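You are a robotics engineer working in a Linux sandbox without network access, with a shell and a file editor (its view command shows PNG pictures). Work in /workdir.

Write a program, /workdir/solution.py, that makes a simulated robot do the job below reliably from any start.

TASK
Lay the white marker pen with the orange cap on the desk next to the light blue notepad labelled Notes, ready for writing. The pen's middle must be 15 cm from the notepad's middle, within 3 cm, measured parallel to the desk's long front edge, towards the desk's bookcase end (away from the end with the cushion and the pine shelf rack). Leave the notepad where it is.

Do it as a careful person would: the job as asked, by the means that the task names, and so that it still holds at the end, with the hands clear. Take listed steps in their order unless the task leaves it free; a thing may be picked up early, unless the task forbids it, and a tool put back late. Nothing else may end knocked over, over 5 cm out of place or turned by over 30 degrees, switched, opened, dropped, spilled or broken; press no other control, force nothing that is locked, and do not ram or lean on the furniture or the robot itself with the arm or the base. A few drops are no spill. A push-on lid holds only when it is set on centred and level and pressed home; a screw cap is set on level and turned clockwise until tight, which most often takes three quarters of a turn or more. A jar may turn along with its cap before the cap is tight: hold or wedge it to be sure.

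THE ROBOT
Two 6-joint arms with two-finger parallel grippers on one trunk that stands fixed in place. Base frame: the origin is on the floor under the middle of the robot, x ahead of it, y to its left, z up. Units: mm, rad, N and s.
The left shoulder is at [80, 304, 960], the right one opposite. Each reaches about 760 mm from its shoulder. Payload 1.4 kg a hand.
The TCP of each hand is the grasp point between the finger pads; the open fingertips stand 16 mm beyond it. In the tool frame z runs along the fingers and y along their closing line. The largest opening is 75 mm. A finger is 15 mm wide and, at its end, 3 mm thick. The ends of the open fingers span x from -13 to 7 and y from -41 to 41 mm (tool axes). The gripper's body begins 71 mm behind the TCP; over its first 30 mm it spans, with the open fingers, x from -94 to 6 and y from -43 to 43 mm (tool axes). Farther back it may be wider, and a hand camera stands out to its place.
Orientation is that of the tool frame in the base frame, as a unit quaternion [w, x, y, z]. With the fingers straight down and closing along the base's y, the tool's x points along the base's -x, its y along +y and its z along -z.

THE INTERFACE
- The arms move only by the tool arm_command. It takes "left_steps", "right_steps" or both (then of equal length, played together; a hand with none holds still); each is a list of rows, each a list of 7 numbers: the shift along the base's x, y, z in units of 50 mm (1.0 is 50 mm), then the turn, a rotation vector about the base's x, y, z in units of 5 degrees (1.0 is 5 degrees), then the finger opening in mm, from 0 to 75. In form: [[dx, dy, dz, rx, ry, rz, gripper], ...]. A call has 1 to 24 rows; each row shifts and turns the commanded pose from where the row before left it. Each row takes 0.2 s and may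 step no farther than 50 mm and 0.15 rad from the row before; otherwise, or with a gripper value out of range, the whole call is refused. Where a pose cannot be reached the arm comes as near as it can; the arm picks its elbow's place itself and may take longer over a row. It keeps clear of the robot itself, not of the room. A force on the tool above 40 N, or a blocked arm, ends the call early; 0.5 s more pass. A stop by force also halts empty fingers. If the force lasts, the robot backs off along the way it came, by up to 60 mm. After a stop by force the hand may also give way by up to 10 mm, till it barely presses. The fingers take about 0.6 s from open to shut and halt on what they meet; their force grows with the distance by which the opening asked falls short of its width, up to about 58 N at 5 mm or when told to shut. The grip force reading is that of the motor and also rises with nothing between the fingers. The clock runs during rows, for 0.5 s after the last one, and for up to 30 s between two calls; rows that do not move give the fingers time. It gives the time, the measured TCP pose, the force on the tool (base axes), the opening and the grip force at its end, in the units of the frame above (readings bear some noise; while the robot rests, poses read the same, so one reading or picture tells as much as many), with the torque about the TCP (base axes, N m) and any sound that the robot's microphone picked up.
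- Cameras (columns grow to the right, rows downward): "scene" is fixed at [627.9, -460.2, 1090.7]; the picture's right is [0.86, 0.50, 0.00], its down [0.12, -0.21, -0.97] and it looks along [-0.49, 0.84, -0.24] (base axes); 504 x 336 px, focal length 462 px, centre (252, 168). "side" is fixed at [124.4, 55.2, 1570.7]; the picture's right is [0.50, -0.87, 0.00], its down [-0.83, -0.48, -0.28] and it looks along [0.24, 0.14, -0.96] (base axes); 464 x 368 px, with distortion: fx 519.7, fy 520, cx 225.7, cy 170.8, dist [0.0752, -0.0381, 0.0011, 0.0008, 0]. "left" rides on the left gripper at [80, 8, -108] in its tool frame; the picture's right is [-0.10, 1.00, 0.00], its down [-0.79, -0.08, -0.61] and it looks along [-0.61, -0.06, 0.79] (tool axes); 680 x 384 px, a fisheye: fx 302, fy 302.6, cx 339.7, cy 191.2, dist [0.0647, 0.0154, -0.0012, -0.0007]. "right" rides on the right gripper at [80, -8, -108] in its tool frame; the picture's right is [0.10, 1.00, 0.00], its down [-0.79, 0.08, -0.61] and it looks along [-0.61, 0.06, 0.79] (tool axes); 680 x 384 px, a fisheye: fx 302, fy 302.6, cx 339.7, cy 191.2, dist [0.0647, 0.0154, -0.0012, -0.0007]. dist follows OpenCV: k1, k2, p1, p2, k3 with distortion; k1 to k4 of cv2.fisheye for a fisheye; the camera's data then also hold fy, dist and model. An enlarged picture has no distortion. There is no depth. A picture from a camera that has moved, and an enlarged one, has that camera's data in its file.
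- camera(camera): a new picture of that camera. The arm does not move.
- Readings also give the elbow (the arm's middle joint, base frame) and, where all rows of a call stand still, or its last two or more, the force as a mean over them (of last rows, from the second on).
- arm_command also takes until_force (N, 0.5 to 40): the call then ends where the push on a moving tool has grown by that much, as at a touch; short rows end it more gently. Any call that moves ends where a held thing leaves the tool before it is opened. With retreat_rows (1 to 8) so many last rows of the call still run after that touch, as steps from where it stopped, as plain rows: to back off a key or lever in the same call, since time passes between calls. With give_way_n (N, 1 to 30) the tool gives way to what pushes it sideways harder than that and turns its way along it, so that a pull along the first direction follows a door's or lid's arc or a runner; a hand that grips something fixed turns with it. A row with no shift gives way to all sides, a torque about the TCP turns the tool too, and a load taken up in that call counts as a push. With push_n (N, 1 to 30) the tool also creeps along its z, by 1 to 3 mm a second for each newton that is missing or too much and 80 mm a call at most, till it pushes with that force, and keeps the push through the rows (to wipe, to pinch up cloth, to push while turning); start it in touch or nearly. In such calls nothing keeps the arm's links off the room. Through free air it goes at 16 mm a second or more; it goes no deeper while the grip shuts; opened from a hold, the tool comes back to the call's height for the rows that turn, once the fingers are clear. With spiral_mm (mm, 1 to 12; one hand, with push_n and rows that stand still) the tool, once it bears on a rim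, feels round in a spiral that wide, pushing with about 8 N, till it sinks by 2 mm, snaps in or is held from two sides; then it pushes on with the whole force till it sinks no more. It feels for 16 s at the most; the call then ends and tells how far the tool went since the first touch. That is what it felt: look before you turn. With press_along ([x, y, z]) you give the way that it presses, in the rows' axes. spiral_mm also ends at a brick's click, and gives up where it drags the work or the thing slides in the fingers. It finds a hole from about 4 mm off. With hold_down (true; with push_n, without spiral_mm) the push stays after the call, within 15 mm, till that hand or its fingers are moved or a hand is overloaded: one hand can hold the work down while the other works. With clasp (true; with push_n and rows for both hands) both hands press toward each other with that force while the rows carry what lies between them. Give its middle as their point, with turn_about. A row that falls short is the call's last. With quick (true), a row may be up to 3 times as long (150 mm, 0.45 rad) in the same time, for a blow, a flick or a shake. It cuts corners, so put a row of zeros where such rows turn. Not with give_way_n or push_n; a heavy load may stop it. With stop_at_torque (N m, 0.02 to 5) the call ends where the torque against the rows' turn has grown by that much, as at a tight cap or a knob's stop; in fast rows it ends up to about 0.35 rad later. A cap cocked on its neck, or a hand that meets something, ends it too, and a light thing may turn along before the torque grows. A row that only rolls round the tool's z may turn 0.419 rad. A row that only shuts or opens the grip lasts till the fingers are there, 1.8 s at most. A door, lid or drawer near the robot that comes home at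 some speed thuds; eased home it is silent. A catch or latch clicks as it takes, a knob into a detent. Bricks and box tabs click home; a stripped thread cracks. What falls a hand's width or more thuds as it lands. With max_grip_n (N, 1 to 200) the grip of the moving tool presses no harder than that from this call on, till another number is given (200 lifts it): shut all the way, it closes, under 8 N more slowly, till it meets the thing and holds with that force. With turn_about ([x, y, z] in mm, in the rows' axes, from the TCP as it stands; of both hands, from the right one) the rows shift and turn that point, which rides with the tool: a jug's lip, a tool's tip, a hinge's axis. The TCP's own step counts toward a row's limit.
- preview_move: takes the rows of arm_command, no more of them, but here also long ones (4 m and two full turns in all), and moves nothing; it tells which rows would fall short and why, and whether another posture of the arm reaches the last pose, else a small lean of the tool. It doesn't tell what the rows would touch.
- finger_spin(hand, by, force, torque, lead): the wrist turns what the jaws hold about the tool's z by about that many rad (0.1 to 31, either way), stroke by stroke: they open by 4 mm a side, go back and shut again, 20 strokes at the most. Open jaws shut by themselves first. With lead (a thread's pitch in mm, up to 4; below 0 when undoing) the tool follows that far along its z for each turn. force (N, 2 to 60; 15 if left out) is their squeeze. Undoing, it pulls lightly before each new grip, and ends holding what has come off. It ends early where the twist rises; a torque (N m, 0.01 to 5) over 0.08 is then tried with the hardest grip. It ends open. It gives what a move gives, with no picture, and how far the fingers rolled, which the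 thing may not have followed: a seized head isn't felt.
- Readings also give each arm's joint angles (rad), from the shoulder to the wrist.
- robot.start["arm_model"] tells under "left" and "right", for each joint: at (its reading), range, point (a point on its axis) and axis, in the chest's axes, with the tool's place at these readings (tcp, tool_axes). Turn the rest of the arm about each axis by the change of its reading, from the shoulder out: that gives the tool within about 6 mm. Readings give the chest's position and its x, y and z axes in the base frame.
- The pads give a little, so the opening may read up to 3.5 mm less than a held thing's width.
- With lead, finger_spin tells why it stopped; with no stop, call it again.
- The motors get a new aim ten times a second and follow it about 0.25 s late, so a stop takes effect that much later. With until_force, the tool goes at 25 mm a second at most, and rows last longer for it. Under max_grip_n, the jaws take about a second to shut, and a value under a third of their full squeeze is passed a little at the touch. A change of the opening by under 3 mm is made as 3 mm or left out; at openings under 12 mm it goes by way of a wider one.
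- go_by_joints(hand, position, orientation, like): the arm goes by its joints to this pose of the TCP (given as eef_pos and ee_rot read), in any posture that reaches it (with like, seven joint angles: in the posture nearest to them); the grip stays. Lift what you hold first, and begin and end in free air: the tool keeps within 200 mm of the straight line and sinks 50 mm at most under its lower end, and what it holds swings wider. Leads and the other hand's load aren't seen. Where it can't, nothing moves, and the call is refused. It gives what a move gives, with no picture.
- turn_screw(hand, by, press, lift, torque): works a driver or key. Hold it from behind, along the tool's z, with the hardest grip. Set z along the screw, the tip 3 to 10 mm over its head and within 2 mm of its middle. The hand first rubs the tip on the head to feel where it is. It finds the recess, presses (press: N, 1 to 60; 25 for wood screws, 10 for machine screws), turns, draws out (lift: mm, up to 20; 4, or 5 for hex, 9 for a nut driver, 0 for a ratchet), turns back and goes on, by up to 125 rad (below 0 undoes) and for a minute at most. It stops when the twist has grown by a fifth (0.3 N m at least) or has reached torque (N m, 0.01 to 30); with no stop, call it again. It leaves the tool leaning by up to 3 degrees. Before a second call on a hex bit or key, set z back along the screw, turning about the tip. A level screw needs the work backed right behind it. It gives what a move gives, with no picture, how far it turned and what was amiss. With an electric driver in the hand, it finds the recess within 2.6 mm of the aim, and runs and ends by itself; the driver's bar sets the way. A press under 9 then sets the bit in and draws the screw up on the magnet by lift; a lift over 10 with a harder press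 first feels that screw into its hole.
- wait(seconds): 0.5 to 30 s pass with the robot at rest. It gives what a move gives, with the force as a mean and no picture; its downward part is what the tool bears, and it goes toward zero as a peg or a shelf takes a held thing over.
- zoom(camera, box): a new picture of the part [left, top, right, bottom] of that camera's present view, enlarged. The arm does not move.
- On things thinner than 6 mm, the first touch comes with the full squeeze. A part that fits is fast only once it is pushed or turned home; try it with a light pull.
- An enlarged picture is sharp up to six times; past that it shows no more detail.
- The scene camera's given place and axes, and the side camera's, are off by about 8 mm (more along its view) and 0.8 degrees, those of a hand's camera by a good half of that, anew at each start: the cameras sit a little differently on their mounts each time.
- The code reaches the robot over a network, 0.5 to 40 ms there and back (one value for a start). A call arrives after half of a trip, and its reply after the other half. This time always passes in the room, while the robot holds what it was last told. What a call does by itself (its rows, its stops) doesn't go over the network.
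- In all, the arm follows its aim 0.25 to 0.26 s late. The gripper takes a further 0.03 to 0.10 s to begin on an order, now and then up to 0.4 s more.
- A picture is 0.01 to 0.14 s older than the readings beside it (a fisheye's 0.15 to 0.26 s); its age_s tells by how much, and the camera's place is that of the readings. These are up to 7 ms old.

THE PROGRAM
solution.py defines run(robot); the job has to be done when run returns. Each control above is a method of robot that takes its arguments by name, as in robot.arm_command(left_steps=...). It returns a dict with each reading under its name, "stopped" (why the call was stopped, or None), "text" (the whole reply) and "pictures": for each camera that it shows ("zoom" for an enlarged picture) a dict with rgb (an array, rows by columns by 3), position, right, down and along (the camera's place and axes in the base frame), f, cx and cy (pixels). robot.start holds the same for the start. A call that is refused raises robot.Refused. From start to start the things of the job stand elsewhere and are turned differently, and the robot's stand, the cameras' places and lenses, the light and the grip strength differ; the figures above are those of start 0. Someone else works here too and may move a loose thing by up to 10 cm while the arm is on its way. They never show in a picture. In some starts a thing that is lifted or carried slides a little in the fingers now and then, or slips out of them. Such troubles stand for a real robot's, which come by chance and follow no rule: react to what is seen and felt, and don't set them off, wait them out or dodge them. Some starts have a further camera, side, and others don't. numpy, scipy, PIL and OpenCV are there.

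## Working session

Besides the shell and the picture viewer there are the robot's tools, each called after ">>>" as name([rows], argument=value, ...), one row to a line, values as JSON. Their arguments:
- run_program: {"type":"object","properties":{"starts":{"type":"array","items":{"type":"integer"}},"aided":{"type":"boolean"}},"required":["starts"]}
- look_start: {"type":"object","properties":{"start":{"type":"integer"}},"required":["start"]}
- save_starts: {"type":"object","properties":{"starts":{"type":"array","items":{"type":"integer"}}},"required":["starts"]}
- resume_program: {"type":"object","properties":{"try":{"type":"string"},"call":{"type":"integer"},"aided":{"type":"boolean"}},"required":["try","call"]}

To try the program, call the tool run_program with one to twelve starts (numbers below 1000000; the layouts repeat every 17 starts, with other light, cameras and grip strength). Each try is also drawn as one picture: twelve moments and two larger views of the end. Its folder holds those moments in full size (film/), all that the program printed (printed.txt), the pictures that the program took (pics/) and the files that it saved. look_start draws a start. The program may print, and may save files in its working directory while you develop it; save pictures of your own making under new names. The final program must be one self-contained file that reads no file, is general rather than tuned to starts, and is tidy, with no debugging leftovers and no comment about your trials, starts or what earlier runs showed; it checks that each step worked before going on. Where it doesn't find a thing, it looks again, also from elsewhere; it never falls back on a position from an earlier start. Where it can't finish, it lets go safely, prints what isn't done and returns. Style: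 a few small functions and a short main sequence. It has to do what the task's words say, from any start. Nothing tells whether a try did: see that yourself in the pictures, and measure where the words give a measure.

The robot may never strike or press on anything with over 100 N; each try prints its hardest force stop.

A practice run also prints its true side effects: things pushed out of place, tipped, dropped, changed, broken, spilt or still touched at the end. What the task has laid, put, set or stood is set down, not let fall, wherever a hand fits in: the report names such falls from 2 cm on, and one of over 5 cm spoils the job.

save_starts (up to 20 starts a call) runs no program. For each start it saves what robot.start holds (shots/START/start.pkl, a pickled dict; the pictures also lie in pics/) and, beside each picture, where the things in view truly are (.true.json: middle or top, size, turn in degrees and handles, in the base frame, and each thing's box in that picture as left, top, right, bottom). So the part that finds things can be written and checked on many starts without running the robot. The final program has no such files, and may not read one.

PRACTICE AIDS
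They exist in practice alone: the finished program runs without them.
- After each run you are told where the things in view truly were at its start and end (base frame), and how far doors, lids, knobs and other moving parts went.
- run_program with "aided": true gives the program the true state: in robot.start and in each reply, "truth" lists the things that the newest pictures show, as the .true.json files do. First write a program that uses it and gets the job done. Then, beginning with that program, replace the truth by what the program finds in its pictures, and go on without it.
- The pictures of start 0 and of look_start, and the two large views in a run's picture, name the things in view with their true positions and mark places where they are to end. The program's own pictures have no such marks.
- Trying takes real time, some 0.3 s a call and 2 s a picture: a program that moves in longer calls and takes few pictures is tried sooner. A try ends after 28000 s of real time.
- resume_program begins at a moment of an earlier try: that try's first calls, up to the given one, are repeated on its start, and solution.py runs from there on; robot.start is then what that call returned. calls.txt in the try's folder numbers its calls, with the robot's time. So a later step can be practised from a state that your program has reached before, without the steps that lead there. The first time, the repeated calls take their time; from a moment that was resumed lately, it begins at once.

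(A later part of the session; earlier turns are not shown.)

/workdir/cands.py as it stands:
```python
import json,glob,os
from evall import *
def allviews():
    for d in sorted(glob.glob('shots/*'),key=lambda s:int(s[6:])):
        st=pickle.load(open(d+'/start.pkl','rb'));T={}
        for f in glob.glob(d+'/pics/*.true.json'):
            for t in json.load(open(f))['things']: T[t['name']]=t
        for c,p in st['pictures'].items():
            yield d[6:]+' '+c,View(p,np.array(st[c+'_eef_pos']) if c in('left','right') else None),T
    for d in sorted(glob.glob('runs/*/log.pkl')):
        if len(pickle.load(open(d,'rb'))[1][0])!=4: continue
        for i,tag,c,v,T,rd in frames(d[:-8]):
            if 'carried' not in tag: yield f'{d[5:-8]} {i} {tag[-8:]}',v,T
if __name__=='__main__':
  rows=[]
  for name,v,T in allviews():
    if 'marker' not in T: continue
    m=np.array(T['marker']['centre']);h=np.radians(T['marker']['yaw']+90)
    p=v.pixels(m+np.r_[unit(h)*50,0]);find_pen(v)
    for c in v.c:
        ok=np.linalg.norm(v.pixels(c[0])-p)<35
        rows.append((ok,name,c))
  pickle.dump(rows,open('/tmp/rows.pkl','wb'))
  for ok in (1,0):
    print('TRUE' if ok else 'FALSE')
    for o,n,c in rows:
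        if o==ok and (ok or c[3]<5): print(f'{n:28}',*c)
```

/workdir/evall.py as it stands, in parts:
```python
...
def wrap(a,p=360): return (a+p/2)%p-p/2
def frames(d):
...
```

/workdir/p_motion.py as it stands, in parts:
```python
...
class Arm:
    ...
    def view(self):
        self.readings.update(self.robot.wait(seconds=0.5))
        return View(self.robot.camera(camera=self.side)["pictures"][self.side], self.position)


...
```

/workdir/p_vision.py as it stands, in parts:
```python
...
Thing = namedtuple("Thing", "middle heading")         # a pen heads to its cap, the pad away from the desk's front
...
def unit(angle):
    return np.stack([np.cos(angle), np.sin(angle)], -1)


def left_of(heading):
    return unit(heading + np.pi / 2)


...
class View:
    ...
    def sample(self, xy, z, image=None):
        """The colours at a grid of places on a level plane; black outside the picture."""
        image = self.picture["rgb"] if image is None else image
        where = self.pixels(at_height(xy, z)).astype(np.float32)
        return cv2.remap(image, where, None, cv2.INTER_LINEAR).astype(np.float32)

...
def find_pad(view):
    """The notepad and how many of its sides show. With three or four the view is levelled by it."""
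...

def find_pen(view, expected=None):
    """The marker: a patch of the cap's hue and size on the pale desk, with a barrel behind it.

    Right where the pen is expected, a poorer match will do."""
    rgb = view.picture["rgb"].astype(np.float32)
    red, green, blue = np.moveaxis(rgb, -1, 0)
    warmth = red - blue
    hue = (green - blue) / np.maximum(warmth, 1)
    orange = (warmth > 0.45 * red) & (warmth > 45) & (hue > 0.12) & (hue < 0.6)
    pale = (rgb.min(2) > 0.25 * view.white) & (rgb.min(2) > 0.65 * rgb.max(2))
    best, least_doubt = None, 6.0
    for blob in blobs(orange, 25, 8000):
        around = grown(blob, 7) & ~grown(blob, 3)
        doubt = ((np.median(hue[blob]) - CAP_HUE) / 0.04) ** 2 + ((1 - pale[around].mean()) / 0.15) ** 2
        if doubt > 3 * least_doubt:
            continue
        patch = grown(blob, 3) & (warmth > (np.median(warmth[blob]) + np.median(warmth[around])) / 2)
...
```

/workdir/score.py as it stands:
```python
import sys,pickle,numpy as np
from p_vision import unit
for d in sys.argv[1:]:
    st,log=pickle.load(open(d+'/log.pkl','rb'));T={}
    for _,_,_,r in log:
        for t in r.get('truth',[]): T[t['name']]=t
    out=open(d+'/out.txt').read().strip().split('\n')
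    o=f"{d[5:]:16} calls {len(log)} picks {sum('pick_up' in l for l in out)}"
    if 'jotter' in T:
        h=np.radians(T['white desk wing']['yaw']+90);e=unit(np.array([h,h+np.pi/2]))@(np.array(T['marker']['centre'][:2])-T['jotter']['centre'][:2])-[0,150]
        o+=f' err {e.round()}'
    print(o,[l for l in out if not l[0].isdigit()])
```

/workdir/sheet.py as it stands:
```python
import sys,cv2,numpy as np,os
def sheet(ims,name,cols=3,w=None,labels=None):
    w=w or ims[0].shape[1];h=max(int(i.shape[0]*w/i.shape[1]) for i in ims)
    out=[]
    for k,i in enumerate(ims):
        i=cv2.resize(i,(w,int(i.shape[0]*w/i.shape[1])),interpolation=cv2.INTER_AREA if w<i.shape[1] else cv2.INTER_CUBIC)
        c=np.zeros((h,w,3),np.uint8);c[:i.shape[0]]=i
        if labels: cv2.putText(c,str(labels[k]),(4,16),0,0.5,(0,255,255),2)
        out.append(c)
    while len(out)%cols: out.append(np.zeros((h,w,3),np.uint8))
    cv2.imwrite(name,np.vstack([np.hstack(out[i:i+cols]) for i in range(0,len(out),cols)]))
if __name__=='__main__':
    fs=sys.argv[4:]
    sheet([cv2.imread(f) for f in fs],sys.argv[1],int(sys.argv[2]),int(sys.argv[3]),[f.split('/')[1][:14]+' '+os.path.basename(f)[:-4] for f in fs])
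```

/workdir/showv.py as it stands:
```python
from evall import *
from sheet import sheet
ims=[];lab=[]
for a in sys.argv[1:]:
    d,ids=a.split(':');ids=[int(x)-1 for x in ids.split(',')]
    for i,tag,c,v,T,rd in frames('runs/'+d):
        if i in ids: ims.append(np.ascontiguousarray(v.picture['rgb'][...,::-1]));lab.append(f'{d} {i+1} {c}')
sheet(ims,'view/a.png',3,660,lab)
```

>>> run_program(starts=[3,7,15,11,4,5], aided=true)

```text
start 3: the program ran to its end; ended at 42 s after 40 calls; force stops 0; side effects: none; picture: runs/009_start3/film.png
truly, at the start (base frame, mm): marker middle [651.0, 14.0, 768.0], turned -45.0 degrees; white desk wing top [778.0, 71.0, 760.0], turned -45.0 degrees; blunt pencil middle [380.0, 377.0, 764.0], turned 46.0 degrees; blunt pencil middle [394.0, 391.0, 764.0], turned 46.0 degrees; blunt pencil middle [408.0, 405.0, 764.0], turned 46.0 degrees; desk stamp drawer middle [512.0, 182.0, 650.0], slid to 0.0 (shut 0.0, open 360.0); letter scale switch middle [627.0, 321.0, 793.0], slid to 0.0 (shut 0.0, open 14.0); adder plus key middle [576.0, 399.0, 795.0], slid to -0.0 (shut 0.0, open 3.0); adder equals key middle [554.0, 421.0, 795.0], slid to -0.0 (shut 0.0, open 3.0); adder zero key middle [533.0, 442.0, 795.0], slid to -0.0 (shut 0.0, open 3.0); adder clear key middle [512.0, 463.0, 795.0], slid to -0.0 (shut 0.0, open 3.0); adder minus key middle [597.0, 421.0, 801.0], slid to -0.0 (shut 0.0, open 3.0); adder three key middle [576.0, 442.0, 801.0], slid to -0.0 (shut 0.0, open 3.0); adder two key middle [554.0, 463.0, 801.0], slid to -0.0 (shut 0.0, open 3.0); adder one key middle [533.0, 484.0, 801.0], slid to -0.0 (shut 0.0, open 3.0)
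truly, at the end (base frame, mm): marker middle [634.0, -53.0, 768.0], turned -45.0 degrees; white desk wing top [778.0, 71.0, 760.0], turned -45.0 degrees; blunt pencil middle [380.0, 377.0, 764.0], turned 46.0 degrees; blunt pencil middle [394.0, 391.0, 764.0], turned 46.0 degrees; blunt pencil middle [408.0, 405.0, 764.0], turned 46.0 degrees; adder clear key middle [512.0, 463.0, 795.0], slid to -0.0 (shut 0.0, open 3.0); adder zero key middle [533.0, 442.0, 795.0], slid to -0.0 (shut 0.0, open 3.0); adder equals key middle [554.0, 421.0, 795.0], slid to -0.0 (shut 0.0, open 3.0); adder one key middle [533.0, 484.0, 801.0], slid to -0.0 (shut 0.0, open 3.0); adder two key middle [554.0, 463.0, 801.0], slid to -0.0 (shut 0.0, open 3.0); adder plus key middle [576.0, 399.0, 795.0], slid to -0.0 (shut 0.0, open 3.0); adder three key middle [576.0, 442.0, 801.0], slid to -0.0 (shut 0.0, open 3.0); adder four key middle [554.0, 505.0, 807.0], slid to -0.0 (shut 0.0, open 3.0); adder minus key middle [597.0, 421.0, 801.0], slid to -0.0 (shut 0.0, open 3.0); adder five key middle [576.0, 484.0, 807.0], slid to -0.0 (shut 0.0, open 3.0); adder six key middle [597.0, 463.0, 807.0], slid to -0.0 (shut 0.0, open 3.0)
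truly, parts that move: desk stamp drawer slides from 0 (shut) to 360 (open) mm: 0 at the start, 0 to 0 on the way, 0 at the end; letter scale switch slides from 0 (shut) to 14 (open) mm: 0 at the start, 0 to 0 on the way, 0 at the end; adder plus key slides from 0 (shut) to 3 (open) mm: -0 at the start, -0 to -0 on the way, -0 at the end; adder equals key slides from 0 (shut) to 3 (open) mm: -0 at the start, -0 to -0 on the way, -0 at the end; adder zero key slides from 0 (shut) to 3 (open) mm: -0 at the start, -0 to -0 on the way, -0 at the end; adder clear key slides from 0 (shut) to 3 (open) mm: -0 at the start, -0 to -0 on the way, -0 at the end; adder minus key slides from 0 (shut) to 3 (open) mm: -0 at the start, -0 to -0 on the way, -0 at the end; adder three key slides from 0 (shut) to 3 (open) mm: -0 at the start, -0 to -0 on the way, -0 at the end

start 7: the program ran to its end; ended at 45 s after 41 calls; force stops 0; side effects: none; picture: runs/009_start7/film.png
truly, at the start (base frame, mm): marker middle [683.0, -4.0, 768.0], turned -45.0 degrees; white desk wing top [742.0, 35.0, 760.0], turned -45.0 degrees; blunt pencil middle [344.0, 342.0, 764.0], turned 46.0 degrees; blunt pencil middle [359.0, 356.0, 764.0], turned 46.0 degrees; blunt pencil middle [373.0, 370.0, 764.0], turned 45.0 degrees; desk stamp drawer middle [477.0, 146.0, 650.0], slid to 0.0 (shut 0.0, open 360.0); adder equals key middle [519.0, 385.0, 795.0], slid to -0.0 (shut 0.0, open 3.0); adder plus key middle [541.0, 364.0, 795.0], slid to -0.0 (shut 0.0, open 3.0); adder zero key middle [498.0, 406.0, 795.0], slid to -0.0 (shut 0.0, open 3.0); adder clear key middle [477.0, 427.0, 795.0], slid to -0.0 (shut 0.0, open 3.0)
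truly, at the end (base frame, mm): marker middle [617.0, -78.0, 768.0], turned -45.0 degrees; white desk wing top [742.0, 35.0, 760.0], turned -45.0 degrees; blunt pencil middle [344.0, 342.0, 764.0], turned 46.0 degrees; blunt pencil middle [359.0, 356.0, 764.0], turned 46.0 degrees; blunt pencil middle [373.0, 370.0, 764.0], turned 45.0 degrees; adder clear key middle [477.0, 427.0, 795.0], slid to -0.0 (shut 0.0, open 3.0); adder zero key middle [498.0, 406.0, 795.0], slid to -0.0 (shut 0.0, open 3.0); adder equals key middle [519.0, 385.0, 795.0], slid to -0.0 (shut 0.0, open 3.0); adder one key middle [498.0, 449.0, 801.0], slid to -0.0 (shut 0.0, open 3.0); adder two key middle [519.0, 427.0, 801.0], slid to -0.0 (shut 0.0, open 3.0); adder plus key middle [541.0, 364.0, 795.0], slid to -0.0 (shut 0.0, open 3.0); adder three key middle [541.0, 406.0, 801.0], slid to -0.0 (shut 0.0, open 3.0); adder four key middle [519.0, 470.0, 807.0], slid to -0.0 (shut 0.0, open 3.0); adder five key middle [541.0, 449.0, 807.0], slid to -0.0 (shut 0.0, open 3.0); adder minus key middle [562.0, 385.0, 801.0], slid to -0.0 (shut 0.0, open 3.0); adder six key middle [562.0, 427.0, 807.0], slid to -0.0 (shut 0.0, open 3.0)
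truly, parts that move: desk stamp drawer slides from 0 (shut) to 360 (open) mm: 0 at the start, 0 to 0 on the way, 0 at the end; adder equals key slides from 0 (shut) to 3 (open) mm: -0 at the start, -0 to -0 on the way, -0 at the end; adder plus key slides from 0 (shut) to 3 (open) mm: -0 at the start, -0 to -0 on the way, -0 at the end; adder zero key slides from 0 (shut) to 3 (open) mm: -0 at the start, -0 to -0 on the way, -0 at the end; adder clear key slides from 0 (shut) to 3 (open) mm: -0 at the start, -0 to -0 on the way, -0 at the end; adder one key slides from 0 (shut) to 3 (open) mm: -0 at the start, -0 to -0 on the way, -0 at the end; adder two key slides from 0 (shut) to 3 (open) mm: -0 at the start, -0 to -0 on the way, -0 at the end; adder three key slides from 0 (shut) to 3 (open) mm: -0 at the start, -0 to -0 on the way, -0 at the end

start 15: the program ran to its end; ended at 102 s after 101 calls; force stops 0; side effects: none; picture: runs/009_start15/film.png
truly, at the start (base frame, mm): marker middle [621.0, -38.0, 768.0], turned -45.0 degrees; white desk wing top [742.0, 35.0, 760.0], turned -45.0 degrees; blunt pencil middle [344.0, 342.0, 764.0], turned 46.0 degrees; blunt pencil middle [359.0, 356.0, 764.0], turned 46.0 degrees; blunt pencil middle [373.0, 370.0, 764.0], turned 45.0 degrees; desk stamp drawer middle [477.0, 146.0, 650.0], slid to 0.0 (shut 0.0, open 360.0); letter scale switch middle [592.0, 285.0, 793.0], slid to 0.0 (shut 0.0, open 14.0); adder plus key middle [541.0, 364.0, 795.0], slid to -0.0 (shut 0.0, open 3.0); adder equals key middle [519.0, 385.0, 795.0], slid to -0.0 (shut 0.0, open 3.0); adder zero key middle [498.0, 406.0, 795.0], slid to -0.0 (shut 0.0, open 3.0); adder clear key middle [477.0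, 427.0, 795.0], slid to -0.0 (shut 0.0, open 3.0); adder minus key middle [562.0, 385.0, 801.0], slid to -0.0 (shut 0.0, open 3.0); adder three key middle [541.0, 406.0, 801.0], slid to -0.0 (shut 0.0, open 3.0); tare key middle [678.0, 204.0, 789.0], slid to -0.0 (shut 0.0, open 3.0); adder two key middle [519.0, 427.0, 801.0], slid to -0.0 (shut 0.0, open 3.0); adder one key middle [498.0, 449.0, 801.0], slid to -0.0 (shut 0.0, open 3.0)
truly, at the end (base frame, mm): marker middle [603.0, -160.0, 768.0], turned -45.0 degrees; white desk wing top [742.0, 35.0, 760.0], turned -45.0 degrees; blunt pencil middle [344.0, 342.0, 764.0], turned 46.0 degrees; blunt pencil middle [359.0, 356.0, 764.0], turned 46.0 degrees; blunt pencil middle [373.0, 370.0, 764.0], turned 45.0 degrees; adder clear key middle [477.0, 427.0, 795.0], slid to -0.0 (shut 0.0, open 3.0); adder zero key middle [498.0, 406.0, 795.0], slid to -0.0 (shut 0.0, open 3.0); adder one key middle [498.0, 449.0, 801.0], slid to -0.0 (shut 0.0, open 3.0); adder equals key middle [519.0, 385.0, 795.0], slid to -0.0 (shut 0.0, open 3.0); adder two key middle [519.0, 427.0, 801.0], slid to -0.0 (shut 0.0, open 3.0); adder plus key middle [541.0, 364.0, 795.0], slid to -0.0 (shut 0.0, open 3.0); adder three key middle [541.0, 406.0, 801.0], slid to -0.0 (shut 0.0, open 3.0); adder four key middle [519.0, 470.0, 807.0], slid to -0.0 (shut 0.0, open 3.0); adder five key middle [541.0, 449.0, 807.0], slid to -0.0 (shut 0.0, open 3.0); adder minus key middle [562.0, 385.0, 801.0], slid to -0.0 (shut 0.0, open 3.0); adder six key middle [562.0, 427.0, 807.0], slid to -0.0 (shut 0.0, open 3.0)
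truly, parts that move: desk stamp drawer slides from 0 (shut) to 360 (open) mm: 0 at the start, 0 to 0 on the way, 0 at the end; letter scale switch slides from 0 (shut) to 14 (open) mm: 0 at the start, 0 to 0 on the way, 0 at the end; adder plus key slides from 0 (shut) to 3 (open) mm: -0 at the start, -0 to -0 on the way, -0 at the end; adder equals key slides from 0 (shut) to 3 (open) mm: -0 at the start, -0 to -0 on the way, -0 at the end; adder zero key slides from 0 (shut) to 3 (open) mm: -0 at the start, -0 to -0 on the way, -0 at the end; adder clear key slides from 0 (shut) to 3 (open) mm: -0 at the start, -0 to -0 on the way, -0 at the end; adder minus key slides from 0 (shut) to 3 (open) mm: -0 at the start, -0 to -0 on the way, -0 at the end; adder three key slides from 0 (shut) to 3 (open) mm: -0 at the start, -0 to -0 on the way, -0 at the end

start 11: the program ran to its end; ended at 41 s after 37 calls; force stops 0; side effects: none; picture: runs/009_start11/film.png
truly, at the start (base frame, mm): marker middle [462.0, 233.0, 768.0], turned -45.0 degrees; white desk wing top [742.0, 36.0, 760.0], turned -45.0 degrees; blunt pencil middle [344.0, 342.0, 764.0], turned 46.0 degrees; blunt pencil middle [358.0, 356.0, 764.0], turned 46.0 degrees; blunt pencil middle [373.0, 370.0, 764.0], turned 46.0 degrees; adder clear key middle [477.0, 428.0, 795.0], slid to -0.0 (shut 0.0, open 3.0); adder zero key middle [498.0, 406.0, 795.0], slid to -0.0 (shut 0.0, open 3.0); adder equals key middle [519.0, 385.0, 795.0], slid to -0.0 (shut 0.0, open 3.0); adder plus key middle [540.0, 364.0, 795.0], slid to -0.0 (shut 0.0, open 3.0); adder one key middle [498.0, 449.0, 801.0], slid to -0.0 (shut 0.0, open 3.0); adder two key middle [519.0, 428.0,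 801.0], slid to -0.0 (shut 0.0, open 3.0); adder three key middle [540.0, 406.0, 801.0], slid to -0.0 (shut 0.0, open 3.0); adder minus key middle [562.0, 385.0, 801.0], slid to -0.0 (shut 0.0, open 3.0); jotter middle [583.0, -84.0, 764.0], turned -45.0 degrees; letter scale switch middle [592.0, 286.0, 793.0], slid to 0.0 (shut 0.0, open 14.0); adder four key middle [519.0, 470.0, 807.0], slid to -0.0 (shut 0.0, open 3.0)
truly, at the end (base frame, mm): marker middle [472.0, 17.0, 768.0], turned -45.0 degrees; white desk wing top [742.0, 36.0, 760.0], turned -45.0 degrees; blunt pencil middle [344.0, 342.0, 764.0], turned 46.0 degrees; blunt pencil middle [358.0, 356.0, 764.0], turned 46.0 degrees; blunt pencil middle [373.0, 370.0, 764.0], turned 46.0 degrees; adder clear key middle [477.0, 428.0, 795.0], slid to -0.0 (shut 0.0, open 3.0); adder zero key middle [498.0, 406.0, 795.0], slid to -0.0 (shut 0.0, open 3.0); adder equals key middle [519.0, 385.0, 795.0], slid to -0.0 (shut 0.0, open 3.0); adder one key middle [498.0, 449.0, 801.0], slid to -0.0 (shut 0.0, open 3.0); adder two key middle [519.0, 428.0, 801.0], slid to -0.0 (shut 0.0, open 3.0); adder plus key middle [540.0, 364.0, 795.0], slid to -0.0 (shut 0.0, open 3.0); adder three key middle [540.0, 406.0, 801.0], slid to -0.0 (shut 0.0, open 3.0); adder four key middle [519.0, 470.0, 807.0], slid to -0.0 (shut 0.0, open 3.0); adder five key middle [540.0, 449.0, 807.0], slid to -0.0 (shut 0.0, open 3.0); adder minus key middle [562.0, 385.0, 801.0], slid to -0.0 (shut 0.0, open 3.0); adder six key middle [562.0, 428.0, 807.0], slid to -0.0 (shut 0.0, open 3.0)
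truly, parts that move: adder clear key slides from 0 (shut) to 3 (open) mm: -0 at the start, -0 to -0 on the way, -0 at the end; adder zero key slides from 0 (shut) to 3 (open) mm: -0 at the start, -0 to -0 on the way, -0 at the end; adder equals key slides from 0 (shut) to 3 (open) mm: -0 at the start, -0 to -0 on the way, -0 at the end; adder plus key slides from 0 (shut) to 3 (open) mm: -0 at the start, -0 to -0 on the way, -0 at the end; adder one key slides from 0 (shut) to 3 (open) mm: -0 at the start, -0 to -0 on the way, -0 at the end; adder two key slides from 0 (shut) to 3 (open) mm: -0 at the start, -0 to -0 on the way, -0 at the end; adder three key slides from 0 (shut) to 3 (open) mm: -0 at the start, -0 to -0 on the way, -0 at the end; adder minus key slides from 0 (shut) to 3 (open) mm: -0 at the start, -0 to -0 on the way, -0 at the end

start 4: the program ran to its end; ended at 45 s after 39 calls; force stops 0; side effects: none; picture: runs/009_start4/film.png
truly, at the start (base frame, mm): marker middle [423.0, 127.0, 768.0], turned -45.0 degrees; white desk wing top [742.0, 35.0, 760.0], turned -45.0 degrees; blunt pencil middle [344.0, 342.0, 764.0], turned 46.0 degrees; blunt pencil middle [359.0, 356.0, 764.0], turned 46.0 degrees; blunt pencil middle [373.0, 370.0, 764.0], turned 45.0 degrees; letter scale switch middle [592.0, 285.0, 793.0], slid to 0.0 (shut 0.0, open 14.0); adder plus key middle [541.0, 364.0, 795.0], slid to -0.0 (shut 0.0, open 3.0); desk stamp drawer middle [477.0, 146.0, 650.0], slid to 0.0 (shut 0.0, open 360.0); adder equals key middle [519.0, 385.0, 795.0], slid to -0.0 (shut 0.0, open 3.0); adder zero key middle [498.0, 406.0, 795.0], slid to -0.0 (shut 0.0, open 3.0); adder clear key middle [477.0, 427.0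, 795.0], slid to -0.0 (shut 0.0, open 3.0); adder minus key middle [562.0, 385.0, 801.0], slid to -0.0 (shut 0.0, open 3.0); adder three key middle [541.0, 406.0, 801.0], slid to -0.0 (shut 0.0, open 3.0); adder two key middle [519.0, 427.0, 801.0], slid to -0.0 (shut 0.0, open 3.0); adder one key middle [498.0, 449.0, 801.0], slid to -0.0 (shut 0.0, open 3.0); tare key middle [678.0, 204.0, 789.0], slid to -0.0 (shut 0.0, open 3.0)
truly, at the end (base frame, mm): marker middle [641.0, -188.0, 768.0], turned -44.0 degrees; white desk wing top [742.0, 35.0, 760.0], turned -45.0 degrees; blunt pencil middle [344.0, 342.0, 764.0], turned 46.0 degrees; blunt pencil middle [359.0, 356.0, 764.0], turned 46.0 degrees; blunt pencil middle [373.0, 370.0, 764.0], turned 45.0 degrees; adder clear key middle [477.0, 427.0, 795.0], slid to -0.0 (shut 0.0, open 3.0); adder zero key middle [498.0, 406.0, 795.0], slid to -0.0 (shut 0.0, open 3.0); adder equals key middle [519.0, 385.0, 795.0], slid to -0.0 (shut 0.0, open 3.0); adder one key middle [498.0, 449.0, 801.0], slid to -0.0 (shut 0.0, open 3.0); adder two key middle [519.0, 427.0, 801.0], slid to -0.0 (shut 0.0, open 3.0); adder plus key middle [541.0, 364.0, 795.0], slid to -0.0 (shut 0.0, open 3.0); adder three key middle [541.0, 406.0, 801.0], slid to -0.0 (shut 0.0, open 3.0); adder four key middle [519.0, 470.0, 807.0], slid to -0.0 (shut 0.0, open 3.0); adder five key middle [541.0, 449.0, 807.0], slid to -0.0 (shut 0.0, open 3.0); adder minus key middle [562.0, 385.0, 801.0], slid to -0.0 (shut 0.0, open 3.0); adder six key middle [562.0, 427.0, 807.0], slid to -0.0 (shut 0.0, open 3.0)
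truly, parts that move: letter scale switch slides from 0 (shut) to 14 (open) mm: 0 at the start, 0 to 0 on the way, 0 at the end; adder plus key slides from 0 (shut) to 3 (open) mm: -0 at the start, -0 to -0 on the way, -0 at the end; desk stamp drawer slides from 0 (shut) to 360 (open) mm: 0 at the start, 0 to 0 on the way, 0 at the end; adder equals key slides from 0 (shut) to 3 (open) mm: -0 at the start, -0 to -0 on the way, -0 at the end; adder zero key slides from 0 (shut) to 3 (open) mm: -0 at the start, -0 to -0 on the way, -0 at the end; adder clear key slides from 0 (shut) to 3 (open) mm: -0 at the start, -0 to -0 on the way, -0 at the end; adder minus key slides from 0 (shut) to 3 (open) mm: -0 at the start, -0 to -0 on the way, -0 at the end; adder three key slides from 0 (shut) to 3 (open) mm: -0 at the start, -0 to -0 on the way, -0 at the end

start 5: the program ran to its end; ended at 42 s after 38 calls; force stops 0; side effects: none; picture: runs/009_start5/film.png
truly, at the start (base frame, mm): marker middle [344.0, 178.0, 768.0], turned -45.0 degrees; white desk wing top [742.0, 36.0, 760.0], turned -45.0 degrees; blunt pencil middle [344.0, 342.0, 764.0], turned 46.0 degrees; blunt pencil middle [358.0, 356.0, 764.0], turned 46.0 degrees; blunt pencil middle [373.0, 370.0, 764.0], turned 46.0 degrees; adder equals key middle [519.0, 385.0, 795.0], slid to -0.0 (shut 0.0, open 3.0); adder zero key middle [498.0, 406.0, 795.0], slid to -0.0 (shut 0.0, open 3.0); adder plus key middle [540.0, 364.0, 795.0], slid to -0.0 (shut 0.0, open 3.0); adder clear key middle [477.0, 428.0, 795.0], slid to -0.0 (shut 0.0, open 3.0); letter scale switch middle [592.0, 286.0, 793.0], slid to 0.0 (shut 0.0, open 14.0); jotter middle [650.0, -92.0, 764.0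], turned -45.0 degrees; desk stamp drawer middle [477.0, 146.0, 650.0], slid to 0.0 (shut 0.0, open 360.0); adder three key middle [540.0, 406.0, 801.0], slid to -0.0 (shut 0.0, open 3.0); adder two key middle [519.0, 428.0, 801.0], slid to -0.0 (shut 0.0, open 3.0); adder minus key middle [562.0, 385.0, 801.0], slid to -0.0 (shut 0.0, open 3.0); adder one key middle [498.0, 449.0, 801.0], slid to -0.0 (shut 0.0, open 3.0)
truly, at the end (base frame, mm): marker middle [535.0, 15.0, 768.0], turned -45.0 degrees; white desk wing top [742.0, 36.0, 760.0], turned -45.0 degrees; blunt pencil middle [344.0, 342.0, 764.0], turned 46.0 degrees; blunt pencil middle [358.0, 356.0, 764.0], turned 46.0 degrees; blunt pencil middle [373.0, 370.0, 764.0], turned 46.0 degrees; adder clear key middle [477.0, 428.0, 795.0], slid to -0.0 (shut 0.0, open 3.0); adder zero key middle [498.0, 406.0, 795.0], slid to -0.0 (shut 0.0, open 3.0); adder one key middle [498.0, 449.0, 801.0], slid to -0.0 (shut 0.0, open 3.0); adder equals key middle [519.0, 385.0, 795.0], slid to -0.0 (shut 0.0, open 3.0); adder two key middle [519.0, 428.0, 801.0], slid to -0.0 (shut 0.0, open 3.0); adder plus key middle [540.0, 364.0, 795.0], slid to -0.0 (shut 0.0, open 3.0); adder three key middle [540.0, 406.0, 801.0], slid to -0.0 (shut 0.0, open 3.0); adder four key middle [519.0, 470.0, 807.0], slid to -0.0 (shut 0.0, open 3.0); adder five key middle [540.0, 449.0, 807.0], slid to -0.0 (shut 0.0, open 3.0); adder minus key middle [562.0, 385.0, 801.0], slid to -0.0 (shut 0.0, open 3.0); adder six key middle [562.0, 428.0, 807.0], slid to -0.0 (shut 0.0, open 3.0)
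truly, parts that move: adder equals key slides from 0 (shut) to 3 (open) mm: -0 at the start, -0 to -0 on the way, -0 at the end; adder zero key slides from 0 (shut) to 3 (open) mm: -0 at the start, -0 to -0 on the way, -0 at the end; adder plus key slides from 0 (shut) to 3 (open) mm: -0 at the start, -0 to -0 on the way, -0 at the end; adder clear key slides from 0 (shut) to 3 (open) mm: -0 at the start, -0 to -0 on the way, -0 at the end; letter scale switch slides from 0 (shut) to 14 (open) mm: 0 at the start, 0 to 0 on the way, 0 at the end; desk stamp drawer slides from 0 (shut) to 360 (open) mm: 0 at the start, 0 to 0 on the way, 0 at the end; adder three key slides from 0 (shut) to 3 (open) mm: -0 at the start, -0 to -0 on the way, -0 at the end; adder two key slides from 0 (shut) to 3 (open) mm: -0 at the start, -0 to -0 on the way, -0 at the end
```

```bash
cd /workdir && python score.py runs/009*; cat runs/009_start15/out.txt; cat runs/009_start7/out.txt
```

```text
009_start11      calls 37 picks 1 err [-7. -0.] ['The pen lies beside the notepad.']
009_start15      calls 101 picks 2 err [11. -9.] ['Looking again: the pen was no longer in its place.', 'Looking again: the pen was no longer between the fingers.', 'The pen lies beside the notepad.']
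009_start3       calls 40 picks 1 err [ 7. -3.] ['The pen lies beside the notepad.']
009_start4       calls 39 picks 1 err [-4.  3.] ['The pen lies beside the notepad.']
009_start5       calls 38 picks 1 err [-6.  7.] ['The pen lies beside the notepad.']
009_start7       calls 41 picks 1 err [10. -2.] ['The pen lies beside the notepad.']
1 find_pad (688,-270,45) 4
5 find_pad (702,-288,41) 4
5 survey (702,-288,41) (648,-59,44) m[621.0, -38.0, 768.0]45.0 j[695.0, -267.0, 764.0]45.0
5 plan_carry [right 0 40 0] 1.00
8 sight (640,-24,42) m[621.0, -38.0, 768.0]45.0 j[695.0, -267.0, 764.0]45.0
8 plan_carry [right 0 40 0] 1.00
11 sight None m[676.0, -49.0, 768.0]46.0 j[695.0, -267.0, 764.0]45.0
Looking again: the pen was no longer in its place.
15 find_pad (704,-289,41) 4
15 survey (704,-289,41) (700,-72,40) m[676.0, -49.0, 768.0]46.0 j[695.0, -267.0, 764.0]45.0
15 plan_carry [right 0 40 48] 1.00
18 sight (705,-32,42) m[676.0, -49.0, 768.0]46.0 j[695.0, -267.0, 764.0]45.0
18 plan_carry [right 0 50 20] 1.00
21 sight (684,-42,44) m[676.0, -49.0, 768.0]46.0 j[695.0, -267.0, 764.0]45.0
29 sight None m[676.0, -49.0, 768.0]46.0 j[695.0, -267.0, 764.0]45.0
32 pick_up [right 0 50 6] 12.97
36 find_pad (693,-275,41) 3
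48 find_pad (702,-290,41) 3
48 survey (702,-290,41) (611,-210,40) m[599.0, -188.0, 768.0]45.0 j[695.0, -267.0, 764.0]45.0
48 plan_carry [right 0 25 0] 1.00
51 sight (619,-178,40) m[599.0, -188.0, 768.0]45.0 j[695.0, -267.0, 764.0]45.0
51 plan_carry [right 0 25 0] 1.00
54 sight (610,-180,40) m[599.0, -188.0, 768.0]45.0 j[695.0, -267.0, 764.0]45.0
62 sight (633,-155,40) m[599.0, -188.0, 768.0]45.0 j[695.0, -267.0, 764.0]45.0
Looking again: the pen was no longer between the fingers.
67 find_pad (704,-289,41) 3
67 survey (704,-289,41) (612,-208,40) m[599.0, -188.0, 768.0]45.0 j[695.0, -267.0, 764.0]45.0
67 plan_carry [right 0 25 0] 1.00
70 sight (618,-180,40) m[599.0, -188.0, 768.0]45.0 j[695.0, -267.0, 764.0]45.0
70 plan_carry [right 0 25 0] 1.00
73 sight (609,-181,40) m[599.0, -188.0, 768.0]45.0 j[695.0, -267.0, 764.0]45.0
81 sight None m[599.0, -188.0, 768.0]45.0 j[695.0, -267.0, 764.0]45.0
83 pick_up [right 0 25 -4] 6.14
87 find_pad (693,-270,40) 3
100 find_pad (694,-297,41) 3
100 survey (694,-297,41) (611,-188,40) m[603.0, -160.0, 768.0]45.0 j[695.0, -267.0, 764.0]45.0
The pen lies beside the notepad.
1 find_pad (711,-184,45) 4
5 find_pad (713,-203,43) 4
5 survey (713,-203,43) (687,-15,44) m[683.0, -4.0, 768.0]45.0 j[715.0, -190.0, 764.0]45.0
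5 plan_carry [right 0 45 35] 1.00
8 sight (684,-2,42) m[683.0, -4.0, 768.0]45.0 j[715.0, -190.0, 764.0]45.0
8 plan_carry [right 0 45 35] 1.00
12 sight (689,4,42) m[683.0, -4.0, 768.0]45.0 j[715.0, -190.0, 764.0]45.0
22 sight (693,10,42) m[683.0, -4.0, 768.0]45.0 j[715.0, -190.0, 764.0]45.0
25 pick_up [right 0 45 32] -1.67
29 find_pad (711,-200,43) 3
40 find_pad (713,-203,43) 4
40 survey (713,-203,43) (617,-88,44) m[617.0, -78.0, 768.0]45.0 j[715.0, -190.0, 764.0]45.0
The pen lies beside the notepad.
```

```bash
cd /workdir && python showv.py 009_start15:11,21,29,48,54,62,81,87,100
```

```text
(no output)
```

View /workdir/view/a.png

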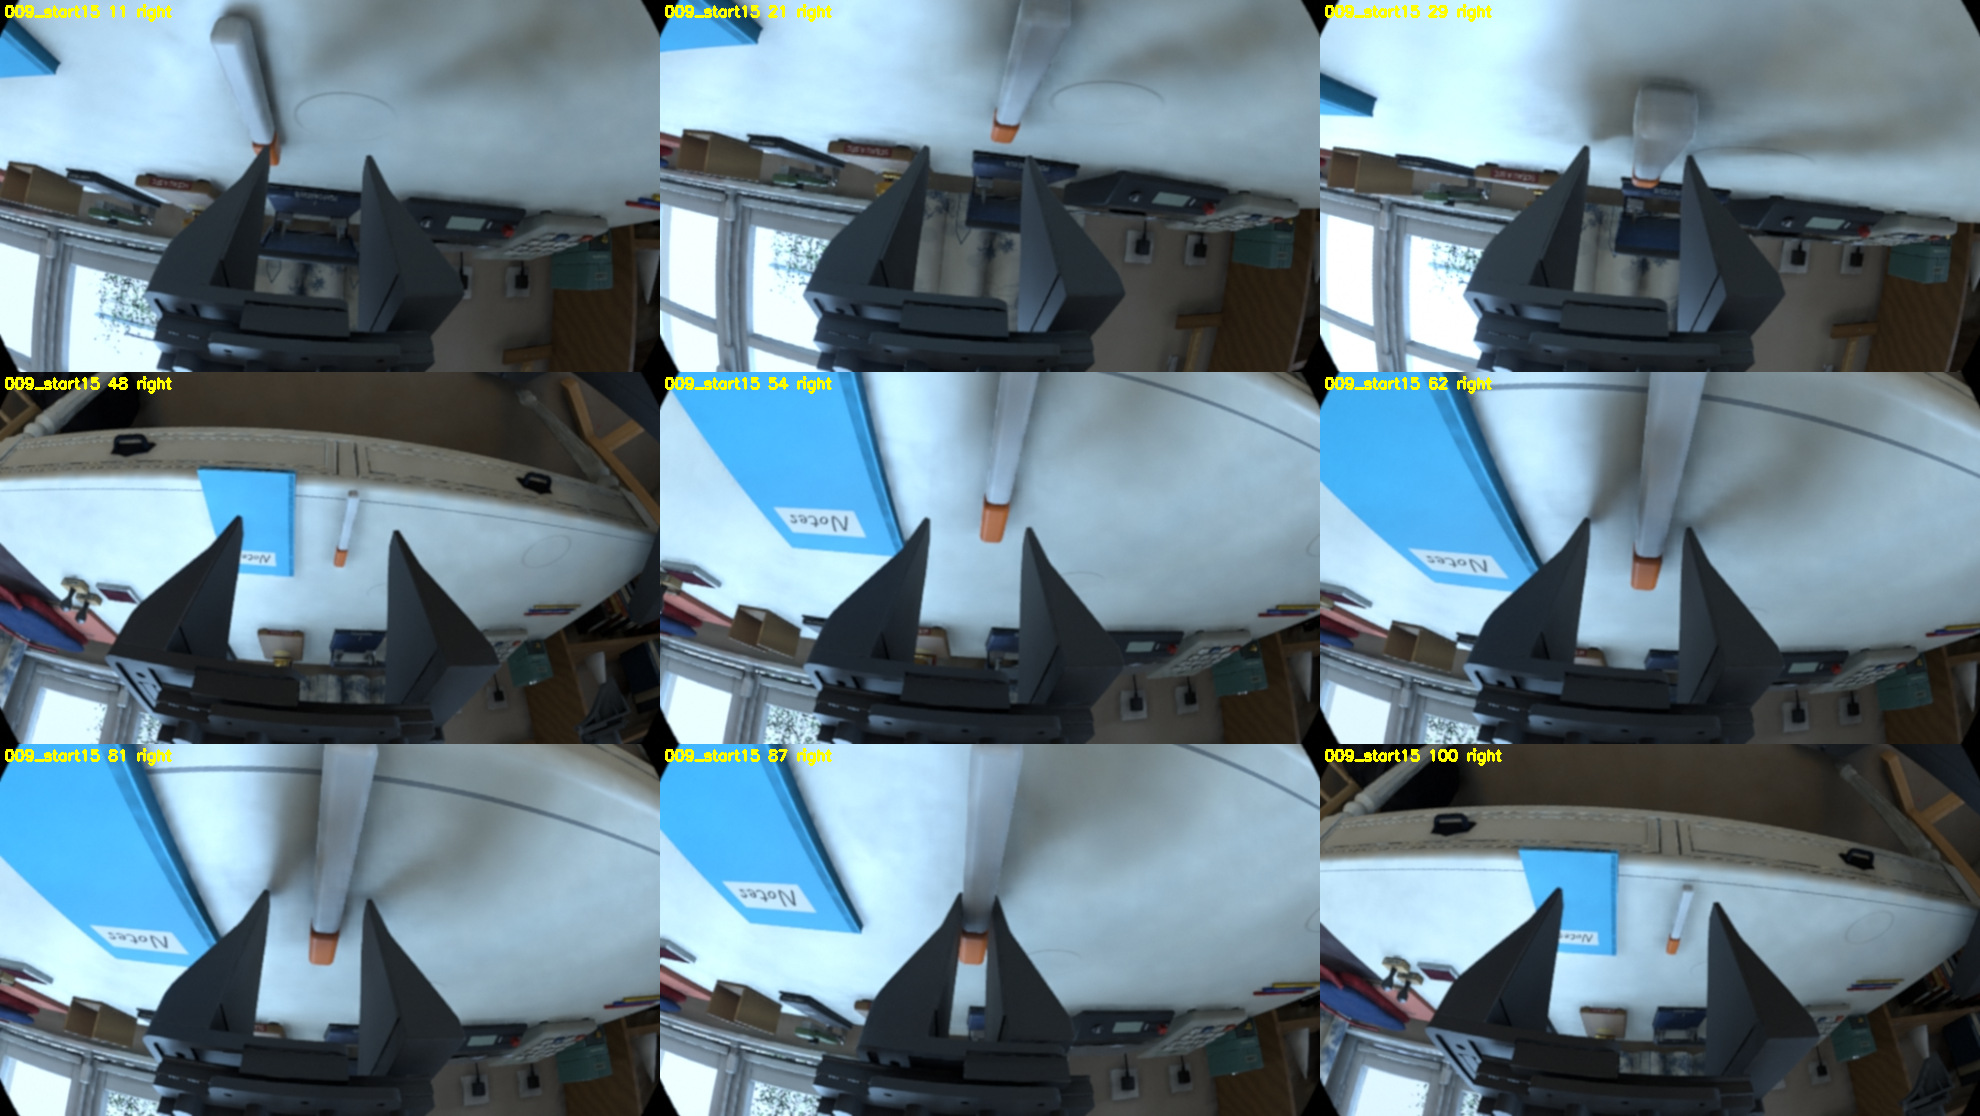

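```bash
cd /workdir && cat > evalp.py <<'E'
from cands import *
import p_vision
n=0;errs=[];rows=[]
for name,v,T in allviews():
    if 'marker' not in T or name[:3] in('004','005') or 'lay_down' in name: continue
    m=np.array(T['marker']['centre']);h=np.radians(T['marker']['yaw']+90)
    if m[2]>775: continue
    close=any(x in name for x in('hover','low','bottom','sight'))
    over='overview' in name or 'look_at' in name
    if over: find_pad(v)
    pen=find_pen(v,Thing(m[:2],h) if close else None)
    if pen is None:
        if close or over: print('MISS',name)
        continue
    n+=1;d=np.linalg.norm(pen.middle-m[:2]);a=wrap(np.degrees(pen.heading-h))
    if abs(a)>11 or d>(32 if close or over else 70): print('BAD',name,round(d),round(a))
print(n)
E
sed -i "s/{tag\[-8:\]}',v,T/{tag[-22:]}',v,T/; s/{i} {tag/{i+1} {tag/" cands.py
python evalp.py
python - <<'E'
s=open('/workdir/p_vision.py').read()
s=s.replace('''    rgb = view.picture["rgb"].astype(np.float32)
    red, green, blue = np.moveaxis(rgb, -1, 0)
    warmth = red - blue
''','''    rgb = white_balanced(view)
    red, green, blue = np.moveaxis(rgb, -1, 0)
    warmth = red - blue
''')
s=s.replace("(warmth > 0.45 * red) & (warmth > 45)","(warmth > 0.42 * red) & (warmth > 35)")
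s=s.replace('''def find_pen(''','''def white_balanced(view):
    rgb = view.picture["rgb"].astype(np.float32)
    desk = (rgb.min(2) > 0.5 * view.white) & (rgb.min(2) > 0.7 * rgb.max(2)) & (rgb.max(2) < 250)
    cast = np.median(rgb[desk] / rgb[desk].mean(1, keepdims=True), 0) if desk.any() else 1
    return rgb / cast


def find_pen(''')
open('/workdir/p_vision.py','w').write(s)
E
echo ---- balanced; python evalp.py
```

```text
BAD 9 side 17 -18
BAD 25 scene 72 2
BAD 006_start10 6 park 14 14
MISS 006_start10 17 low
BAD 006_start10 52 overview 8 12
MISS 008_start2 5 survey>look_at>view
MISS 008_start2 11 survey>look_at>view
MISS 008_start8 94 survey>look_at>view
BAD 008_start9 1 ough_pads>search_views 17 -18
BAD 009_start15 5 survey>look_at>view 34 -2
MISS 009_start15 11 en>close_in>sight>view
BAD 009_start15 15 survey>look_at>view 33 -6
BAD 009_start15 18 en>close_in>sight>view 33 -4
MISS 009_start15 29 pen>pick_up>sight>view
BAD 009_start15 62 pen>pick_up>sight>view 48 -4
MISS 009_start15 81 pen>pick_up>sight>view
226
---- balanced
BAD 9 side 19 -20
BAD 25 scene 71 0
BAD 006_start10 6 park 14 14
MISS 006_start10 17 low
BAD 006_start10 52 overview 8 12
MISS 008_start2 5 survey>look_at>view
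MISS 008_start2 11 survey>look_at>view
MISS 008_start8 94 survey>look_at>view
BAD 008_start9 1 ough_pads>search_views 19 -20
BAD 009_start15 5 survey>look_at>view 34 -2
BAD 009_start15 11 en>close_in>sight>view 75 -7
BAD 009_start15 15 survey>look_at>view 33 -6
BAD 009_start15 18 en>close_in>sight>view 34 -4
MISS 009_start15 29 pen>pick_up>sight>view
BAD 009_start15 62 pen>pick_up>sight>view 36 14
BAD 009_start15 81 pen>pick_up>sight>view 35 14
227
```

```bash
cd /workdir && cat > /tmp/dbg.py <<'E'
import sys;sys.path.insert(0,'/workdir')
from evall import *
import p_vision
from sheet import sheet
np.set_printoptions(precision=2)
of,ob=p_vision.fit_cap,p_vision.barrel_heading
def f(v,a,c,h):
    r=of(v,a,c,h);print('  fit',a,c,round(np.degrees(h)),r);return r
def b(*a):
    r=ob(*a);print('  barrel',round(np.degrees(r[0])),round(r[1],2),round(a[2]));return r
p_vision.fit_cap,p_vision.barrel_heading=f,b
ims=[]
for i,tag,c,v,T,rd in frames('runs/009_start15'):
    if i+1 in (54,62,81):
        print(i+1,v.origin,v.white);m=np.array(T['marker']['centre'][:2]);print(find_pen(v,Thing(m,0.8)))
        rgb=white_balanced(v);r,g,bl=np.moveaxis(rgb,-1,0);w=r-bl
        im=rgb.clip(0,255).astype(np.uint8)[...,::-1];a=im[110:240,290:390].copy();k=a.copy();k[((w>0.42*r)&(w>35))[110:240,290:390]]=(0,255,0);ims+=[a,k]
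sheet(ims,'view/a.png',6,300)
E
python /tmp/dbg.py
```

```text
54 [ 532.  -265.1  883.1] 189.0
  fit 967 [343.44 155.06] 45 (array([ 644.48, -152.66,  771.4 ]), 0.3055758174793101)
  barrel 40 1.42 175
  fit 967 [343.44 155.06] 40 (array([ 645.37, -151.3 ,  770.46]), 0.22170645529701255)
  barrel 40 1.43 175
Thing(middle=array([ 607.35, -183.77]), heading=0.7068583470577035)
62 [ 529.7 -259.8  844.8] 175.0
  fit 893 [334.5 207.9] 43 (array([ 642.86, -153.27,  772.54]), 0.4018530151260503)
  barrel 60 0.87 168
  fit 893 [334.5 207.9] 60 (array([ 660.27, -139.94,  764.9 ]), 0.2779289320604605)
  barrel 58 0.86 168
Thing(middle=array([ 634.14, -182.57]), heading=1.0210176124166828)
81 [ 526.7 -261.1  846.1] 184.0
  fit 850 [331.95 211.09] 43 (array([ 643.53, -152.77,  772.24]), 0.37298978138228)
  barrel 58 0.78 178
  fit 850 [331.95 211.09] 58 (array([ 660.22, -140.24,  764.96]), 0.2705630153984138)
  barrel 58 0.74 178
Thing(middle=array([ 634.09, -182.88]), heading=1.0210176124166828)
```

View /workdir/view/a.png

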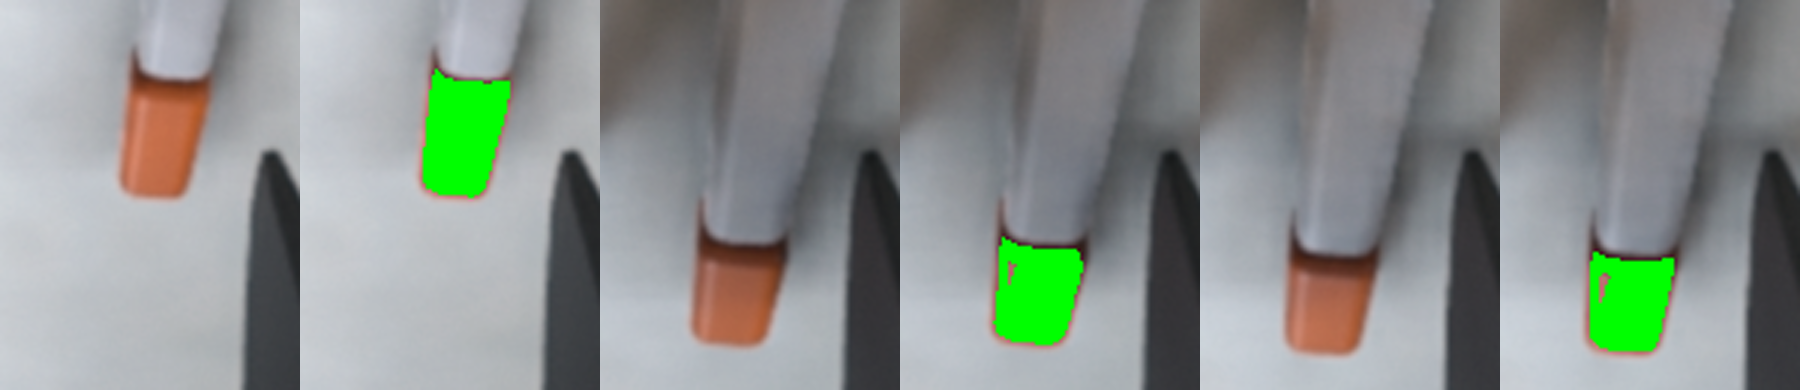

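```bash
cd /workdir && cat > /tmp/head.py <<'E'
import sys;sys.path.insert(0,'/workdir')
from cands import *
import p_vision,collections
from scipy.ndimage import gaussian_filter1d as gf
ob=p_vision.barrel_heading;last={}
def b(view,cap,lvl):
    last.setdefault('l',[]).append((cap,lvl));return ob(view,cap,lvl)
p_vision.barrel_heading=b
D=[]
for name,v,T in allviews():
    if 'marker' not in T or name[:3] in('004','005') or 'lay_down' in name or 'rough_p' in name or 'ough_p' in name: continue
    m=np.array(T['marker']['centre']);h=np.radians(T['marker']['yaw']+90)
    if m[2]>775: continue
    k='bottom' if 'bottom' in name or 'pick_up' in name else 'close' if any(x in name for x in('hover','low','sight')) else 'over' if 'overview' in name or 'look_at' in name else 'rough'
    if k=='over': find_pad(v)
    last.clear();pen=find_pen(v,Thing(m[:2],h) if k in('bottom','close') else None)
    if pen is None: continue
    cap,lvl=min(last['l'],key=lambda c:np.linalg.norm(c[0][:2]-pen.middle-50*unit(pen.heading)))
    headings=np.radians(np.arange(0,360,1.5));back,across=np.arange(26,116,3.0),np.arange(-15,15.1,1.0)
    strips=(cap[:2]-unit(headings)[:,None,None]*back[:,None,None]+left_of(headings)[:,None,None]*across[:,None])
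    rgb=v.sample(strips.reshape(-1,len(across),2),cap[2]).reshape(*strips.shape[:3],3)
    pale=((rgb.min(3)>0.45*lvl)&(rgb.min(3)>0.6*rgb.max(3))).all(2);grey=np.log(rgb.mean(3)+1);sl=grey[...,2:]-grey[...,:-2]
    med=np.array([np.median(s[ok],0)*ok.mean()**.5 if ok.sum()>=12 else np.zeros(29) for s,ok in zip(sl,pale)])
    D.append((k,name,h,med))
pickle.dump(D,open('/tmp/D.pkl','wb'))
E
python /tmp/head.py; cat > /tmp/head2.py <<'E'
import pickle,numpy as np
from scipy.ndimage import gaussian_filter1d as gf
D=pickle.load(open('/tmp/D.pkl','rb'));H=np.arange(0,360,1.5);x=np.arange(-14,15)
w=np.exp(-0.5*(np.maximum(abs(x)-8,0)/2.5)**2)
M={'abs':lambda m:abs(m).sum(1),'l2':lambda m:np.sqrt((m**2).sum(1)),'hp':lambda m:abs(m-gf(m,3,axis=1)).sum(1),
'hpw':lambda m:(abs(m-gf(m,3,axis=1))*w).sum(1),'absw':lambda m:(abs(m)*w).sum(1),'l2w':lambda m:np.sqrt((m**2*w).sum(1)),'hp2w':lambda m:(abs(m-gf(m,2,axis=1))*w).sum(1)}
for n,f in M.items():
    o=f'{n:6}'
    for k in('rough','over','close','bottom'):
        e=[];sc=[]
        for kk,name,h,med in D:
            if kk!=k: continue
            s=gf(f(med),1.2,mode='wrap');e.append((H[s.argmax()]-np.degrees(h)+180)%360-180);sc.append(s.max())
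        e=np.array(e);o+=f' |{k} rms {e.std():.1f} max {abs(e).max():.0f} score {np.min(sc):.2f}/{np.median(sc):.2f}'
    print(o)
E
python /tmp/head2.py
```

```text
abs    |rough rms 4.2 max 18 score 0.54/1.41 |over rms 4.1 max 12 score 0.59/1.19 |close rms 3.3 max 8 score 0.63/1.96 |bottom rms 5.0 max 14 score 0.73/1.33
l2     |rough rms 3.4 max 18 score 0.13/0.36 |over rms 24.7 max 160 score 0.15/0.30 |close rms 3.2 max 8 score 0.14/0.54 |bottom rms 5.1 max 14 score 0.16/0.31
hp     |rough rms 3.2 max 9 score 0.13/0.72 |over rms 24.6 max 160 score 0.17/0.63 |close rms 3.0 max 7 score 0.20/1.47 |bottom rms 4.8 max 12 score 0.30/0.84
hpw    |rough rms 7.9 max 76 score 0.10/0.59 |over rms 3.5 max 10 score 0.12/0.49 |close rms 3.1 max 7 score 0.15/1.17 |bottom rms 4.8 max 12 score 0.27/0.72
absw   |rough rms 4.1 max 18 score 0.44/1.16 |over rms 4.0 max 12 score 0.50/0.99 |close rms 3.4 max 8 score 0.48/1.55 |bottom rms 5.3 max 14 score 0.52/1.02
l2w    |rough rms 3.3 max 18 score 0.11/0.34 |over rms 3.6 max 10 score 0.12/0.28 |close rms 3.3 max 8 score 0.12/0.51 |bottom rms 5.3 max 14 score 0.15/0.28
hp2w   |rough rms 8.1 max 78 score 0.06/0.40 |over rms 19.9 max 129 score 0.08/0.34 |close rms 3.1 max 7 score 0.13/0.91 |bottom rms 4.8 max 12 score 0.19/0.55
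```

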